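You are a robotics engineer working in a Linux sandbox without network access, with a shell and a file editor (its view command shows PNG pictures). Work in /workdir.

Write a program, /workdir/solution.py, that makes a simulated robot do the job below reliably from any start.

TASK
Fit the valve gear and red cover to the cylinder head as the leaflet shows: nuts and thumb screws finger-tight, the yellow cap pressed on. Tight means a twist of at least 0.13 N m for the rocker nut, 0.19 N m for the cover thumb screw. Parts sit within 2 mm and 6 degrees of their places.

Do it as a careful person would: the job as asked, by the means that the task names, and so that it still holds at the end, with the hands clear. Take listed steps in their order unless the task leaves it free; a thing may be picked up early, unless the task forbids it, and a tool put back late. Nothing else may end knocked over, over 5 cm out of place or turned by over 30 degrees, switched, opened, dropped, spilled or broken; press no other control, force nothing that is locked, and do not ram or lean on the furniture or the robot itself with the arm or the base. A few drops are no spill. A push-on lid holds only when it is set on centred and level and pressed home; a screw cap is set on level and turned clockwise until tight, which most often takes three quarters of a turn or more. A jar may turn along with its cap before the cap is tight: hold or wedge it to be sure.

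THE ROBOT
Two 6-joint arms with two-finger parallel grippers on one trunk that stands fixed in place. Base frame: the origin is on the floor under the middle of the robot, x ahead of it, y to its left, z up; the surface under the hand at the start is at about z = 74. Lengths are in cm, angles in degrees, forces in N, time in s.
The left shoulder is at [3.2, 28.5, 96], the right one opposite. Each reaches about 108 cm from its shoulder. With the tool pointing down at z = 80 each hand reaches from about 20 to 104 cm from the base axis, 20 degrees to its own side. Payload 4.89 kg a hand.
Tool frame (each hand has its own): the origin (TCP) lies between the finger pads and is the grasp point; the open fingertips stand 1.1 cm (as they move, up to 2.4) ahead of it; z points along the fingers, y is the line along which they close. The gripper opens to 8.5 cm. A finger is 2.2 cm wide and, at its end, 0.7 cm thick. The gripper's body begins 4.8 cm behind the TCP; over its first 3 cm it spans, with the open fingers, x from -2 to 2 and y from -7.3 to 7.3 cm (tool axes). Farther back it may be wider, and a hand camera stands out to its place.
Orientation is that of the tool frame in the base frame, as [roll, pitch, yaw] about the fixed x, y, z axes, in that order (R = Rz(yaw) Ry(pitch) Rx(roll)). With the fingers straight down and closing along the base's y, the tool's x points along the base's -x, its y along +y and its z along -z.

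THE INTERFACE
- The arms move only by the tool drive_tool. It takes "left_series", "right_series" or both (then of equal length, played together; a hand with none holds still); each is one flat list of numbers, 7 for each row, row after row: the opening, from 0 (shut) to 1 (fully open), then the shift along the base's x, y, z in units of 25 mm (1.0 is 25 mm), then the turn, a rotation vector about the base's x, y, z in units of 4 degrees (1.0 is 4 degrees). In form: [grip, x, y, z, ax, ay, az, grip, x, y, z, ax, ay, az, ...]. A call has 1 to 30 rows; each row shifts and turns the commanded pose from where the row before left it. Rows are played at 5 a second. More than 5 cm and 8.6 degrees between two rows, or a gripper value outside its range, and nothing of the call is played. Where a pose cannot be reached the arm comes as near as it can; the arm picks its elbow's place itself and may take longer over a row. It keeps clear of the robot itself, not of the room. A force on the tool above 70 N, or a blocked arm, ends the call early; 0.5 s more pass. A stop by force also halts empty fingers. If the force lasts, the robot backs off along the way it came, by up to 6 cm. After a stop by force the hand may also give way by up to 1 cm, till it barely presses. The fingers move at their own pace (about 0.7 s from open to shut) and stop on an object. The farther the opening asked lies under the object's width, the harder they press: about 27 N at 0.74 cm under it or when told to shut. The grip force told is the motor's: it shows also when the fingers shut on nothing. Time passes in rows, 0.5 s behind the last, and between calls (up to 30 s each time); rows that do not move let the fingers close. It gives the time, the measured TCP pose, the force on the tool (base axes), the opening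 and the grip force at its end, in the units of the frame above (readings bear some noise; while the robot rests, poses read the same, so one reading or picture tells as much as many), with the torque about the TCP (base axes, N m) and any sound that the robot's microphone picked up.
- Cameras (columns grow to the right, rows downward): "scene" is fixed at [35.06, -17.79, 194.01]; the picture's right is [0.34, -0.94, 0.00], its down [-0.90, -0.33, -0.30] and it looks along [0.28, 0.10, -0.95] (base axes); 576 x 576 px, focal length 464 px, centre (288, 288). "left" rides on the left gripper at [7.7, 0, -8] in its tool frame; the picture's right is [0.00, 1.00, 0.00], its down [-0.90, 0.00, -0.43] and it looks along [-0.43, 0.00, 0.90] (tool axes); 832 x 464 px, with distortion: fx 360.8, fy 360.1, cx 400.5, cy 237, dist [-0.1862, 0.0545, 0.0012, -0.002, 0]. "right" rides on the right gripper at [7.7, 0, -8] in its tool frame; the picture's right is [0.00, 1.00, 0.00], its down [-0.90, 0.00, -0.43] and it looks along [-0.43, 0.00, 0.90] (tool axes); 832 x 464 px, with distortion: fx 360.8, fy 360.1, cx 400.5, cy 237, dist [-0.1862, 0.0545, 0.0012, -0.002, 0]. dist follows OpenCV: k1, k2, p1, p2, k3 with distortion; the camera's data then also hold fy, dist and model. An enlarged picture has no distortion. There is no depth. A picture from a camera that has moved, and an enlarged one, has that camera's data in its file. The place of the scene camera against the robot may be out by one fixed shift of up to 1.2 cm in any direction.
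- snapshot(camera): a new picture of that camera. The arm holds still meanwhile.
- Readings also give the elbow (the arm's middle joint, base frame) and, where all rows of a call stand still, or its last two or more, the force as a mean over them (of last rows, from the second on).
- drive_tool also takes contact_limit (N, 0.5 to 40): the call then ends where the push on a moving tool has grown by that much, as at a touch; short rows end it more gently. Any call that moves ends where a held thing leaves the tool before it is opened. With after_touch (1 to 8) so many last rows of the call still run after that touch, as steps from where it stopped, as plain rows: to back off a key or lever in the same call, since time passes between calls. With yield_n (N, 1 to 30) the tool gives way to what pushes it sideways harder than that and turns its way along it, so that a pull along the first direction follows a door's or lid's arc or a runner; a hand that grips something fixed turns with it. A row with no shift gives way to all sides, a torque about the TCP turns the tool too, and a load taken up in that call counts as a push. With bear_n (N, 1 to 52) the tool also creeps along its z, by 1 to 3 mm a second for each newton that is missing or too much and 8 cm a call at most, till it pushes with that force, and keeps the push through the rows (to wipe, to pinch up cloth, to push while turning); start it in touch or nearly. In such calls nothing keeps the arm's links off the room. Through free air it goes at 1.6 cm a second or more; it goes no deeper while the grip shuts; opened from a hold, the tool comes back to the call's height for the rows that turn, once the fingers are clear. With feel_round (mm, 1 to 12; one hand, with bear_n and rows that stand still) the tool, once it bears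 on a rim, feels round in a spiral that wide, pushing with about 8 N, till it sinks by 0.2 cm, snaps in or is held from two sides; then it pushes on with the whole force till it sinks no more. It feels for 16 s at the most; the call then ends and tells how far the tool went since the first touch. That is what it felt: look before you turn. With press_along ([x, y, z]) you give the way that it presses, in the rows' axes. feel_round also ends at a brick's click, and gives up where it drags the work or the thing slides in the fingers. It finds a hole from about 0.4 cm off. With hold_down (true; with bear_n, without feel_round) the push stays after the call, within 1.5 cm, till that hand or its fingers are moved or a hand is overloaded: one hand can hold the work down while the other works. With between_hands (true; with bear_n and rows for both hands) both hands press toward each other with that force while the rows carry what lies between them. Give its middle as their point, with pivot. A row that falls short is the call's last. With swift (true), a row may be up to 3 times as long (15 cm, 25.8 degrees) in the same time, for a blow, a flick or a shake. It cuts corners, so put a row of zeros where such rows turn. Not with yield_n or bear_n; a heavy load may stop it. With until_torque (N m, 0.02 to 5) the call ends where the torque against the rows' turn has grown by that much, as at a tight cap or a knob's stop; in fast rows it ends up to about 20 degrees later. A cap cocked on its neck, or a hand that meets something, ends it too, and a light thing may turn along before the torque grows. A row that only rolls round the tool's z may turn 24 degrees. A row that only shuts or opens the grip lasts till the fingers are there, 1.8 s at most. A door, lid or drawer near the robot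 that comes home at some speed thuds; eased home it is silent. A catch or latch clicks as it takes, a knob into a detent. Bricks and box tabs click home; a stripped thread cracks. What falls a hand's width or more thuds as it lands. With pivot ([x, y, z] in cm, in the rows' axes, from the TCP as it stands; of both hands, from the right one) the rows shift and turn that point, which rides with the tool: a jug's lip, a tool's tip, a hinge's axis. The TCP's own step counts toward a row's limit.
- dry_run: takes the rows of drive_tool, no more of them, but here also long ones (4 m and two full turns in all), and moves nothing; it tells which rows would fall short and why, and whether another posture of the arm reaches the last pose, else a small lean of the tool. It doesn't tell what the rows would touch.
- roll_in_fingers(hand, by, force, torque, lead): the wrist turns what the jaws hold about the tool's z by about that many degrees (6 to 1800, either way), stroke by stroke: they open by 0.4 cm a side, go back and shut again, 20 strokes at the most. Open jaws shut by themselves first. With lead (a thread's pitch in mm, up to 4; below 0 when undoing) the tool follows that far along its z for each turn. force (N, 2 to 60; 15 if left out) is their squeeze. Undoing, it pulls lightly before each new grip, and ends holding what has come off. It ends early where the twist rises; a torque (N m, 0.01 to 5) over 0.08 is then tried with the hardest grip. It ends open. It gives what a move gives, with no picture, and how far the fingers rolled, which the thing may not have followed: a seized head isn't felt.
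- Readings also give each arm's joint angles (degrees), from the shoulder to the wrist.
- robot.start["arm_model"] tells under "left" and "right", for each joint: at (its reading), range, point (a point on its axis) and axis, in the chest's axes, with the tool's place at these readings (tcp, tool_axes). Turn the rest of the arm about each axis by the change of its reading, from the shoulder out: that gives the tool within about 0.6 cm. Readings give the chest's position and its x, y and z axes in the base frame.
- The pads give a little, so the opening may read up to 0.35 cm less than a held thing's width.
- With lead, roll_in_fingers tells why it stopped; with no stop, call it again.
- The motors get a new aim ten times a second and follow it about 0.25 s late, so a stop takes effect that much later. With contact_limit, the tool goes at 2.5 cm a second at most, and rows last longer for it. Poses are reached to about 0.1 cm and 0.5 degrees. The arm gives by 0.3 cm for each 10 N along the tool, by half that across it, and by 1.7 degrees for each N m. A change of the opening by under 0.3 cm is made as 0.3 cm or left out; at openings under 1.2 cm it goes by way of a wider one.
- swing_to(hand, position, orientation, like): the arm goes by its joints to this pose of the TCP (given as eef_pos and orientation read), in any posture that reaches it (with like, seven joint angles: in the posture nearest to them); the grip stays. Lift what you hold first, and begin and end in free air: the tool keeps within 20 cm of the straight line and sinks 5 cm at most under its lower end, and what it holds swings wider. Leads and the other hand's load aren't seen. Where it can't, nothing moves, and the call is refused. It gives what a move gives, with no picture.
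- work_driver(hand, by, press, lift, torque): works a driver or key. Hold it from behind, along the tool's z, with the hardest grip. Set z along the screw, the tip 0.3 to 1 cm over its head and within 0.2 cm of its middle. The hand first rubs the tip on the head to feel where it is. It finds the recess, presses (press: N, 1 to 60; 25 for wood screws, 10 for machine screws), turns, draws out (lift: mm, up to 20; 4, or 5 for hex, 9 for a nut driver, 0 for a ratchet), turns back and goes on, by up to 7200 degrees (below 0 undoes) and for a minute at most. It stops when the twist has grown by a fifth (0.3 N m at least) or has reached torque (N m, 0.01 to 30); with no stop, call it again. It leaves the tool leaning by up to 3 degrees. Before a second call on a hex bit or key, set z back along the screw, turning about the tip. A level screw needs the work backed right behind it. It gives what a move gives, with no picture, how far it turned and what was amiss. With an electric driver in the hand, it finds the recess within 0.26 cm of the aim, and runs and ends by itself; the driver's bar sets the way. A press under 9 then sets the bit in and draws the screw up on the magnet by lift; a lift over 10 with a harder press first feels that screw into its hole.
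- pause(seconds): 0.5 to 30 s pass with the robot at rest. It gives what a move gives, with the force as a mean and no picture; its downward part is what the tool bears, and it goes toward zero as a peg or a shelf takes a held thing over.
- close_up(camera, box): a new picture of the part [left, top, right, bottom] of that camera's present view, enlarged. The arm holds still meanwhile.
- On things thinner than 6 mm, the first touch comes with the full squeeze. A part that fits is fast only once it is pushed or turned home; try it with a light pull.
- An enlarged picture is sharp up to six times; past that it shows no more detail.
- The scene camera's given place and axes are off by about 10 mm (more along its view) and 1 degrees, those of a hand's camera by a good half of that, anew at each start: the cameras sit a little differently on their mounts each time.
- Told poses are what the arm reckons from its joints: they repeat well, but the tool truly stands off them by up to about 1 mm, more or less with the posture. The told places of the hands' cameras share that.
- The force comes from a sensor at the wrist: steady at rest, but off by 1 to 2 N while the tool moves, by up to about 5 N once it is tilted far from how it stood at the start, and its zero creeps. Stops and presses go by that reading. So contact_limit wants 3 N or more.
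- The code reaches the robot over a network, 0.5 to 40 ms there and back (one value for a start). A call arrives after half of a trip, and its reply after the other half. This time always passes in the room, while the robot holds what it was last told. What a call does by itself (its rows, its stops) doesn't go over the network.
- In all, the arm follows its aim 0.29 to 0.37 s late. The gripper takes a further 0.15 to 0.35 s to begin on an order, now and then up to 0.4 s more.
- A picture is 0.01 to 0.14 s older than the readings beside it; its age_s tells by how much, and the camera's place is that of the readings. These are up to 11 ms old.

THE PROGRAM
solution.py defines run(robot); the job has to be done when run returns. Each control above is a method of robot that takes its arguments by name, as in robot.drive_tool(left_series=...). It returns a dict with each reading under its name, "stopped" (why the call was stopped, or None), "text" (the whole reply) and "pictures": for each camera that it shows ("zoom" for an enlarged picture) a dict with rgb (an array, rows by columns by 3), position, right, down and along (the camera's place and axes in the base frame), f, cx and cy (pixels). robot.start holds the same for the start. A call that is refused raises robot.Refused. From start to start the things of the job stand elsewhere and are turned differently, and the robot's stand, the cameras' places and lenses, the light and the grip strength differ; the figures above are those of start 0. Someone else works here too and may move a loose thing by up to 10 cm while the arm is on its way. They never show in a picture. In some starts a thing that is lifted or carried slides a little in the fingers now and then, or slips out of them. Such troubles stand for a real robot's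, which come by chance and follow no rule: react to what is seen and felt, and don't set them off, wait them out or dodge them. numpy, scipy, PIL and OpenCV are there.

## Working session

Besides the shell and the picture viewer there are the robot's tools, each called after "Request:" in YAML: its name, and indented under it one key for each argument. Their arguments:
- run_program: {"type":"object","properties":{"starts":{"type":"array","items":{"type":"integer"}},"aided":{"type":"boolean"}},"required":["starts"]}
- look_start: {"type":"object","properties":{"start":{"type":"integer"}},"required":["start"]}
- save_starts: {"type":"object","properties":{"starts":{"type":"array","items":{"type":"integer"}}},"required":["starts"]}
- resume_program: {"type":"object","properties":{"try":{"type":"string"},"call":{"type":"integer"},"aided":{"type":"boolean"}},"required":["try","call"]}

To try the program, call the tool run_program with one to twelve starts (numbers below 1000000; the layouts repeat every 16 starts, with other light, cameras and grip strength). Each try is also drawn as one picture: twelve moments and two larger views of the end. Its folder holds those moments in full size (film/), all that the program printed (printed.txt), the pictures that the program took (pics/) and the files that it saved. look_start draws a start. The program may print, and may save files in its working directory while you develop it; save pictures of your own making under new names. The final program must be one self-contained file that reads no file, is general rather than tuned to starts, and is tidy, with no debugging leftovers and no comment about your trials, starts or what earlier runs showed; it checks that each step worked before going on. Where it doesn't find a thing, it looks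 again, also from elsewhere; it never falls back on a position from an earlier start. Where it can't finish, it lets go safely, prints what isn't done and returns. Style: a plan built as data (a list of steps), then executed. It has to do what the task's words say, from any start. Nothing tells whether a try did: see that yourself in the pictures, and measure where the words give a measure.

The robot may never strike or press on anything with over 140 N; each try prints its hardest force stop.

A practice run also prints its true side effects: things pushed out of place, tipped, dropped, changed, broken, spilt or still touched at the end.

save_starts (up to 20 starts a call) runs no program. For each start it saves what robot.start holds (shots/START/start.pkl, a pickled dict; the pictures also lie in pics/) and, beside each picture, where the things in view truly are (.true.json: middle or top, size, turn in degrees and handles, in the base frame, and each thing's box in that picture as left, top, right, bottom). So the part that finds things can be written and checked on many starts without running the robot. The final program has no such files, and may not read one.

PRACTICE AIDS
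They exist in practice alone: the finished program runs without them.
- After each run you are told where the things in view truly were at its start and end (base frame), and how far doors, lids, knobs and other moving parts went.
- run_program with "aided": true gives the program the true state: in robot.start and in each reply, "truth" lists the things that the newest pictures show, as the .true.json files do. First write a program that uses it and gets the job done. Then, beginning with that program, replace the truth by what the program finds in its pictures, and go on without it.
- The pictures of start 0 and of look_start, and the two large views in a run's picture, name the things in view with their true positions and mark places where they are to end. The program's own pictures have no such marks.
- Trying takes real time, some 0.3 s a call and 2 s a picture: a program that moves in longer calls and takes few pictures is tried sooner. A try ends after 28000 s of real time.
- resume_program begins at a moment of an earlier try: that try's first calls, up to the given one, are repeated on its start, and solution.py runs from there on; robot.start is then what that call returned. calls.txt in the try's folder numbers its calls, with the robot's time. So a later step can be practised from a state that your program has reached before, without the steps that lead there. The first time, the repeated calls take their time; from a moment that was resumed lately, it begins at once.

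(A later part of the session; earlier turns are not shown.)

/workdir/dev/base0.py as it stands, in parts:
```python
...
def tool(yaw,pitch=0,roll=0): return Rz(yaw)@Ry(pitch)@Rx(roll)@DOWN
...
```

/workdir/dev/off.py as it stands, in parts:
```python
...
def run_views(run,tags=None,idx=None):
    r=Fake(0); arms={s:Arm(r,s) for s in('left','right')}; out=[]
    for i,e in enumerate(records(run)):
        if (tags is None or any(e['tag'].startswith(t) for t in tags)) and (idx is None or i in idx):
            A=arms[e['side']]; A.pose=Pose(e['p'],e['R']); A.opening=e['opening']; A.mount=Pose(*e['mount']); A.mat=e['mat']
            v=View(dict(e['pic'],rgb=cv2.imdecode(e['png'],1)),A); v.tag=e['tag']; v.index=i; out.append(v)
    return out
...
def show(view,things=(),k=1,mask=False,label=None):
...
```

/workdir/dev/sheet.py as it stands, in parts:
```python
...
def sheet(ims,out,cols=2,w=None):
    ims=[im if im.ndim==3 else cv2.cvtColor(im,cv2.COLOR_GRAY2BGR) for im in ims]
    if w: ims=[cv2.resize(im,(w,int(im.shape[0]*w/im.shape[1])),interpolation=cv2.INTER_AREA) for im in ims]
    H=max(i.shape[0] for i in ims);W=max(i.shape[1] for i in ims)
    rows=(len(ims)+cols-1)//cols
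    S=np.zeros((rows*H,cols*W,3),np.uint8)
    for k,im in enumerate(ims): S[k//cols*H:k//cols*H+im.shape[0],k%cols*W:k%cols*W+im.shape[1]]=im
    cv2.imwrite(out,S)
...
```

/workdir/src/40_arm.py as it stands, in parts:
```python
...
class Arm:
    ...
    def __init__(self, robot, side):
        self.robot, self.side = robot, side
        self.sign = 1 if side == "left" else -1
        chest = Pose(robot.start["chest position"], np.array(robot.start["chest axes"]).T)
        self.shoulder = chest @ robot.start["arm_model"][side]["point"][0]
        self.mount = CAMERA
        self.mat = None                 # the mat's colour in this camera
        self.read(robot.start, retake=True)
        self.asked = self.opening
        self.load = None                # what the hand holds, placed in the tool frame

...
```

```bash
cd /workdir; cat src/50_bench.py src/60_robot.py dev/dbg.py dev/e9.py dev/off.py dev/o1.py
```

```text
class Bench:
    def __init__(self):
        self.things = []
        self.head = None

    def obstacles(self, *without):
        return Obstacles([thing for thing in self.things if thing not in without])


# ---------------------------------------------------------------- moving about and looking round

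OVERVIEWS = ((54, 24, -25), (54, 5, 0), (44, 14, 0), (64, 14, -10))          # x, y and yaw, for the left arm
CALIBRATION_VIEWS = ((0, 0, 34), (35, 0, 28), (80, -15, 26), (125, 0, 24), (60, 20, 30), (0, -25, 26), (0, 0, 21),
                     (-45, 20, 24), (-90, 0, 36), (-135, -10, 26), (-175, 0, 22))   # yaw, tilt and distance


class Scout:
    """Moves the arms about the bench, clear of all that is known, and finds things."""

    def __init__(self, robot):
        self.robot = robot
        self.arms = [Arm(robot, "left"), Arm(robot, "right")]
        self.bench = Bench()

    # ---- travel

    def route(self, arm, goal, margin=1.5):
        """The lowest way up, across and down to the goal that keeps the hand and its load clear."""
        obstacles = self.bench.obstacles()
        points = gripper_skin(max(arm.opening, arm.asked))
        if arm.load:
            points = np.vstack([points] + [arm.load.pose @ skin([np.c_[solid.min(0), solid.max(0)]], 1.0)
                                           for solid in arm.load.shape.solids])

        def clear(a, b):
            for pose in arm.between(a, b, 2.0):
                body = arm.body(pose, points)
                if arm.slack(pose) < 0 or body[:, 2].min() < TABLE + margin or obstacles.gaps(body).min() < margin:
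                    return False
            return True

        def climb(pose, height):
            """Straight up as far as the arm reaches, and the rest of the way toward the shoulder."""
            top = pose
            while top.p[2] < height - 0.05 and arm.slack(top.raised(min(1, height - top.p[2]))) >= 0:
                top = top.raised(min(1, height - top.p[2]))
            inner = top.raised(height - top.p[2])
            for _ in range(20):
                if arm.slack(inner) < 0:
                    inner = inner.shifted(unit((arm.shoulder - inner.p) * (1, 1, 0)))
            return top, inner

        for extra in span(0, 30, 2):
            height = max(arm.aim.p[2], goal.p[2]) + extra
            stops = [*climb(arm.aim, height), *climb(goal, height)[::-1]]
            if all(clear(a, b) for a, b in zip(stops, stops[1:])):
                return stops
        raise Trouble(f"the {arm.side} arm finds no clear way")

    def travel(self, arm, goal):
        """Take a hand to a pose in free air. The other arm makes room first."""
        for other in self.arms:
            if other is not arm and np.linalg.norm(other.pose.p - self.parking(other).p) > 2:
                self.follow(other, self.parking(other))
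        self.follow(arm, goal)

    def follow(self, arm, goal):
        for stop in self.route(arm, goal) + [goal]:
            if np.linalg.norm(stop.p - arm.aim.p) > 0.1 or not np.allclose(stop.R, arm.aim.R, atol=0.002):
                if not arm.move(stop, step=3.0 if arm.load else 4.5, rest=1):
                    raise Trouble(f"the {arm.side} arm was stopped: {arm.stopped}")

    @staticmethod
    def parking(arm):
        return Pose((42, 56 * arm.sign, 110), pointing_down(0))

    def can_stand(self, arm, pose, margin=2.5):
        body = arm.body(pose, gripper_skin(FULL_OPENING))
        return arm.slack(pose) > 0.5 and self.bench.obstacles().gaps(body).min() > margin

    # ---- finding the head, and calibrating on it

    def find_head(self):
        for (x, y, yaw), arm in product(OVERVIEWS, self.arms):
            self.travel(arm, Pose((x, y * arm.sign, 114), pointing_down(yaw * arm.sign)))
            view = arm.look()
            arm.mat = view.mat_chroma()
            guesses = search([view], HEAD, grid(span(45, 92, 0.6), span(-30, 30, 0.6)), 0.6, 8, yaw_limit=45)
            head = max((home_in([view], guess, 0.3, 0.15, 5) for guess in guesses), key=lambda thing: thing.score)
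            head.pose = refine([view], HEAD.edges, head.pose, (1, 1, 0.7, 0, 0, 3), (0.4, 0.3, 0.2))
            if judge([view], head, 0.15)[0] > 0.45:
                self.bench.head = head
                self.bench.things.append(head)
                return
        raise Trouble("the cylinder head was not found")

    def calibrate(self, arm):
        """Find how the camera sits on the hand, from views of the head from all sides."""
        head, views = self.bench.head, []
        for _ in range(2):
            arm.mount = CAMERA
            for yaw, tilt, distance in CALIBRATION_VIEWS:
                pose = arm.aimed(head.point + Z, distance, pointing_down(yaw * arm.sign, tilt))
                if not self.can_stand(arm, pose):
                    continue
                self.travel(arm, pose)
                views.append(arm.look(head.point + Z, 17))
                if arm.mat is None:
                    arm.mat = arm.look().mat_chroma()
                if len(views) == 1:
                    head.pose = home_in(views, head, 0.3, 0.15, 8).pose
                head.pose = refine(views, HEAD.edges, head.pose, (1, 1, 1, 0, 0, 2), (0.7, 0.45, 0.3, 0.15), (0.5,) * 6)
            head.pose = refine(views, HEAD.edges, head.pose, (1, 1, 1, 0, 0, 2), (0.1, 0.06, 0.04, 0.04), (0.5,) * 6)
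            print(arm.side, arm.mount.p - CAMERA.p, head.pose.p, round(head.pose.yaw, 2), np.array([judge([view], head)[0] for view in views]))
            if len(views) >= 6 and np.median([judge([view], head)[0] for view in views]) > 0.4:
                return
            views = []
        raise Trouble(f"the {arm.side} camera could not be calibrated")



# ---- debug wrapper (development only)
import pickle as _pk, time as _time
np.set_printoptions(precision=2,suppress=True,linewidth=200)
LOG=[]; TAG=['']
_vinit=View.__init__
def _view(self,picture,arm):
    _vinit(self,picture,arm)
    LOG.append(dict(tag=TAG[0],side=arm.side,p=arm.pose.p,R=arm.pose.R,opening=arm.opening,mount=(arm.mount.p,arm.mount.R),mat=arm.mat,
        pic={k:v for k,v in picture.items() if k!='rgb'},png=cv2.imencode('.png',self.rgb,[cv2.IMWRITE_PNG_COMPRESSION,1])[1]))
    self.index=len(LOG)-1
    with open('log.pkl','ab') as f: _pk.dump(LOG[-1],f)
    LOG[-1]=None
View.__init__=_view
def run(robot):
    S=Scout(robot); TAG[0]='over'; S.find_head()
    for A in S.arms:
        TAG[0]='cal'; S.calibrate(A); TAG[0]='survey'
        for x,y,tilt in ((46,12,15),(46,38,15),(68,38,15),(68,12,15),(88,12,8),(88,38,8)):
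            P=A.aimed(np.array([x,y*A.sign,TABLE]),40,pointing_down(0,tilt)); P=P.raised(max(0,104-P.p[2]))
            while A.slack(P)<1: P=A.aimed(np.array([x,y*A.sign,TABLE]),43,pointing_down(0,tilt)); P=P.raised(max(0,104-P.p[2])); tilt-=4
            S.travel(A,P); A.look()
    _pk.dump((S.bench.head.pose.p,S.bench.head.pose.R),open('head.pkl','wb'))
import sys,glob,pickle,json,time,types
sys.path.insert(0,'/workdir/dev')
exec(''.join(open(f).read() for f in sorted(glob.glob('/workdir/src/[0-9]*.py'))))
from sheet import sheet
np.set_printoptions(precision=2,suppress=True,linewidth=200)
class Fake:
    def __init__(s,n): s.start=pickle.load(open(f'/workdir/shots/{n}/start.pkl','rb'))
def start_views(n):
    r=Fake(n); out=[]
    for side in('left','right'):
        A=Arm(r,side); p=dict(r.start['pictures'][side])
        K=np.array([[p['f'],0,p['cx']],[0,p['fy'],p['cy']],[0,0,1]]); K2=np.array([[400,0,416],[0,400,280],[0,0,1.]])
        p['rgb']=cv2.undistort(p['rgb'],K,np.array(p['dist']),None,K2); p.update(f=400,cx=416,cy=280); out.append(View(p,A)); A.mat=out[-1].mat_chroma()
    return out
def records(run):
    with open(f'/workdir/runs/{run}/log.pkl','rb') as f:
        while True:
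            try: yield pickle.load(f)
            except EOFError: return
def run_views(run,tags=None,idx=None):
    r=Fake(0); arms={s:Arm(r,s) for s in('left','right')}; out=[]
    for i,e in enumerate(records(run)):
        if (tags is None or any(e['tag'].startswith(t) for t in tags)) and (idx is None or i in idx):
            A=arms[e['side']]; A.pose=Pose(e['p'],e['R']); A.opening=e['opening']; A.mount=Pose(*e['mount']); A.mat=e['mat']
            v=View(dict(e['pic'],rgb=cv2.imdecode(e['png'],1)),A); v.tag=e['tag']; v.index=i; out.append(v)
    return out
def truth(n):
    seen={}
    for k in (n%16,n%16+16):
      for c in('scene','left','right'):
        for t in json.load(open(f'/workdir/shots/{k}/pics/000_{c}.true.json'))['things']: seen[(t['name'],tuple(t['centre']))]=t
    return list(seen.values())
def show(view,things=(),k=1,mask=False,label=None):
    im=cv2.resize(view.rgb[:,:,::-1],None,fx=k,fy=k,interpolation=cv2.INTER_CUBIC)
    if mask: im[cv2.resize(view.free,im.shape[1::-1])==0,0]=200
    for t in things:
        u,n,v,_=view.trace(t.shape.edges,t.pose.R,t.pose.p[None])
        for q in u[v]: cv2.circle(im,(int(((q.real+.5)*k-.5)*16),int(((q.imag+.5)*k-.5)*16)),14,(0,255,0),-1,cv2.LINE_AA,4)
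    cv2.putText(im,label or f"{getattr(view,'index','')} {getattr(view,'tag','')}",(5,22),0,.8,(0,255,255),2)
    return im
from off import *
ims=[]
for n in map(int,sys.argv[1:]):
    V=start_views(n); t0=time.time(); out=[]
    for v in V:
        c=search([v],HEAD,grid(span(48,90,.6),span(-25,25,.6)),.6,8,yaw_limit=40)
        c=[home_in([v],t,.3,.15,5) for t in c]
        for t in c:
            t.s0=t.score; t.pose=refine([v],HEAD.edges,t.pose,[1,1,.7,0,0,3],[.4,.3,.2]); t.score=judge([v],t,.15)[0]
        c.sort(key=lambda t:-t.score); out.append(f"{v.arm.mat} {c[0].pose.p} {c[0].pose.yaw:.0f} "+' '.join(f"{t.s0:.2f}/{t.score:.2f}" for t in [c[0]]+[t for t in c if np.linalg.norm(t.point-c[0].point)>.7][:2])); ims.append(show(v,c[:1],mask=True,label=str(n)))
    print(n,' | '.join(out),round(time.time()-t0,1))
```

```bash
cd /workdir; sed -i 's/self.asked = self.opening$/self.asked = min(self.opening, FULL_OPENING)/' src/40_arm.py; cat > mk.sh <<'E'
#!/bin/bash
cd /workdir; cat src/[0-9]*.py "$@" > solution.py; python -m py_compile solution.py && echo ok
E
chmod +x mk.sh; ./mk.sh dev/dbg.py dev/e9.py; rm -rf runs/013*; cat dev/sheet.py
```

```text
ok
import sys,pickle,cv2,numpy as np,glob
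def sheet(ims,out,cols=2,w=None):
    ims=[im if im.ndim==3 else cv2.cvtColor(im,cv2.COLOR_GRAY2BGR) for im in ims]
    if w: ims=[cv2.resize(im,(w,int(im.shape[0]*w/im.shape[1])),interpolation=cv2.INTER_AREA) for im in ims]
    H=max(i.shape[0] for i in ims);W=max(i.shape[1] for i in ims)
    rows=(len(ims)+cols-1)//cols
    S=np.zeros((rows*H,cols*W,3),np.uint8)
    for k,im in enumerate(ims): S[k//cols*H:k//cols*H+im.shape[0],k%cols*W:k%cols*W+im.shape[1]]=im
    cv2.imwrite(out,S)
if __name__=='__main__':
    L=pickle.load(open(sys.argv[1]+'/log.pkl','rb')); tags=sys.argv[3].split(',')
    ims=[]
    for i,e in enumerate(L):
        if e['tag'] in tags or str(i) in tags:
            im=e['pic']['rgb'][:,:,::-1].copy(); cv2.putText(im,f"{i} {e['tag']}",(5,20),0,.7,(0,255,255),2); ims.append(im)
    sheet(ims,sys.argv[2],int(sys.argv[4]) if len(sys.argv)>4 else 2,int(sys.argv[5]) if len(sys.argv)>5 else None)
```

Request:
run_program:
  starts: [10,3]
  aided: true

```text
start 10: the program ran to its end; ended at 161 s after 109 calls; force stops 0; side effects: none; picture: runs/014_start10/film.png
truly, at the start (base frame, cm): pushrod middle [83.4, 33.7, 78.2], turned -93.0 degrees; rocker arm middle [67.2, 12.2, 74.7], turned 87.0 degrees; pivot collar middle [53.2, 5.9, 74.5], turned 22.0 degrees; pushrod middle [83.2, 29.7, 78.2], turned -93.0 degrees; rocker arm middle [58.3, 25.9, 74.7], turned 103.0 degrees; pivot collar middle [67.1, 22.4, 74.5], turned -95.0 degrees; pushrod middle [83.0, 25.7, 78.2], turned -93.0 degrees; rocker arm middle [87.2, -16.9, 74.7], turned 39.0 degrees; pivot collar middle [76.1, 21.7, 74.5], turned 51.0 degrees; pushrod middle [82.8, 21.7, 78.2], turned -93.0 degrees; rocker arm middle [103.8, 21.4, 74.7], turned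 -51.0 degrees; pivot collar middle [84.2, -4.9, 74.5], turned 27.0 degrees; rocker cover middle [83.1, -39.2, 78.9], turned 169.0 degrees; rocker nut middle [62.1, -22.7, 74.7], turned 48.0 degrees; rocker nut middle [57.9, -29.2, 74.7], turned -34.0 degrees; rocker nut middle [63.9, -32.3, 74.7], turned 111.0 degrees
truly, at the end (base frame, cm): pushrod middle [83.4, 33.7, 78.2], turned -93.0 degrees; rocker arm middle [67.2, 12.2, 74.7], turned 87.0 degrees; pivot collar middle [53.2, 5.9, 74.5], turned 22.0 degrees; pushrod middle [83.2, 29.7, 78.2], turned -93.0 degrees; rocker arm middle [58.3, 25.9, 74.7], turned 103.0 degrees; pivot collar middle [67.1, 22.4, 74.5], turned -95.0 degrees; pushrod middle [83.0, 25.7, 78.2], turned -93.0 degrees; rocker arm middle [87.2, -16.9, 74.7], turned 39.0 degrees; pivot collar middle [76.1, 21.7, 74.5], turned 51.0 degrees; pushrod middle [82.8, 21.7, 78.2], turned -93.0 degrees; rocker arm middle [103.8, 21.4, 74.7], turned -51.0 degrees; pivot collar middle [84.2, -4.9, 74.5], turned 27.0 degrees; rocker cover middle [83.1, -39.2, 78.9], turned 169.0 degrees; rocker nut middle [62.1, -22.7, 74.7], turned 48.0 degrees; rocker nut middle [57.9, -29.2, 74.7], turned -34.0 degrees; rocker nut middle [63.9, -32.3, 74.7], turned 111.0 degrees
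left [0.21 0.09 0.38] [72.03 -8.02 79.77] 0.12 [0.76 0.73 0.85 0.88 0.6  0.72 0.83 0.79 0.82]
right [ 0.73 -0.14  0.18] [71.99 -8.07 79.79] -0.05 [0.72 0.71 0.61 0.81 0.88 0.58 0.69 0.84 0.76 0.78]

start 3: the program ran to its end; ended at 173 s after 117 calls; force stops 0; side effects: none; picture: runs/014_start3/film.png
truly, at the start (base frame, cm): pushrod middle [63.2, 38.1, 78.2], turned -78.0 degrees; rocker arm middle [44.4, 7.7, 74.7], turned 78.0 degrees; pivot collar middle [68.2, 5.8, 74.5], turned -74.0 degrees; pushrod middle [64.0, 34.2, 78.2], turned -78.0 degrees; rocker arm middle [39.6, 16.9, 74.7], turned 103.0 degrees; pivot collar middle [52.1, 34.4, 74.5], turned 105.0 degrees; pushrod middle [64.9, 30.3, 78.2], turned -78.0 degrees; rocker arm middle [76.8, 35.0, 74.7], turned 108.0 degrees; pivot collar middle [46.5, 2.3, 74.5], turned -151.0 degrees; pushrod middle [65.7, 26.3, 78.2], turned -78.0 degrees; rocker arm middle [39.0, -0.1, 74.7], turned 75.0 degrees; pivot collar middle [55.4, 24.8, 74.5], turned 29.0 degrees; rocker cover middle [58.7, -31.9, 78.9], turned -3.0 degrees; rocker nut middle [49.1, -21.2, 74.7], turned -89.0 degrees; rocker nut middle [41.5, -9.2, 74.7], turned 158.0 degrees; rocker nut middle [44.6, -16.5, 74.7], turned 51.0 degrees
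truly, at the end (base frame, cm): pushrod middle [63.2, 38.1, 78.2], turned -78.0 degrees; rocker arm middle [44.4, 7.7, 74.7], turned 78.0 degrees; pivot collar middle [68.2, 5.8, 74.5], turned -74.0 degrees; pushrod middle [64.0, 34.2, 78.2], turned -78.0 degrees; rocker arm middle [39.6, 16.9, 74.7], turned 103.0 degrees; pivot collar middle [52.1, 34.4, 74.5], turned 105.0 degrees; pushrod middle [64.9, 30.3, 78.2], turned -78.0 degrees; rocker arm middle [76.8, 35.0, 74.7], turned 108.0 degrees; pivot collar middle [46.5, 2.3, 74.5], turned -151.0 degrees; pushrod middle [65.7, 26.3, 78.2], turned -78.0 degrees; rocker arm middle [39.0, -0.1, 74.7], turned 75.0 degrees; pivot collar middle [55.4, 24.8, 74.5], turned 29.0 degrees; rocker cover middle [58.7, -31.9, 78.9], turned -3.0 degrees; rocker nut middle [49.1, -21.2, 74.7], turned -89.0 degrees; rocker nut middle [41.5, -9.2, 74.7], turned 158.0 degrees; rocker nut middle [44.6, -16.5, 74.7], turned 51.0 degrees
left [ 0.72  0.62 -0.54] [57.03 -3.05 79.86] -0.1 [0.76 0.75 0.68 0.87 0.89 0.58 0.73 0.83 0.85 0.78 0.83]
right [-0.54 -0.17  0.43] [56.98 -3.02 79.8 ] -0.17 [0.78 0.74 0.67 0.85 0.9  0.62 0.74 0.83 0.85 0.8  0.82]
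```

```bash
cd /workdir; cat > dev/o3.py <<'E'
from off import *
V=run_views(sys.argv[1],[sys.argv[2]])
print([(v.index,v.rgb.shape,round(v.f),v.tool.p) for v in V])
sheet([show(v,mask=True) for v in V],'/workdir/view/a.png',3,600)
E
cd dev; python o3.py 014_start10 survey
```

```text
[(10, (461, 832, 3), 403, array([ 50.38,  11.95, 104.55])), (11, (461, 832, 3), 403, array([ 50.45,  38.02, 104.53])), (12, (461, 832, 3), 403, array([ 72.52,  37.97, 104.56])), (13, (461, 832, 3), 403, array([ 72.45,  11.98, 104.56])), (14, (461, 832, 3), 403, array([ 81.15,  12.05, 107.15])), (15, (461, 832, 3), 403, array([ 85.83,  37.99, 107.77])), (27, (461, 832, 3), 403, array([ 50.39, -12.04, 104.22])), (28, (461, 832, 3), 403, array([ 50.45, -38.16, 104.2 ])), (29, (461, 832, 3), 403, array([ 72.45, -38.07, 104.18])), (30, (461, 832, 3), 403, array([ 72.41, -12.05, 104.26])), (31, (461, 832, 3), 403, array([ 83.49, -12.06, 107.18])), (32, (461, 832, 3), 403, array([ 85.91, -38.07, 107.49]))]
```

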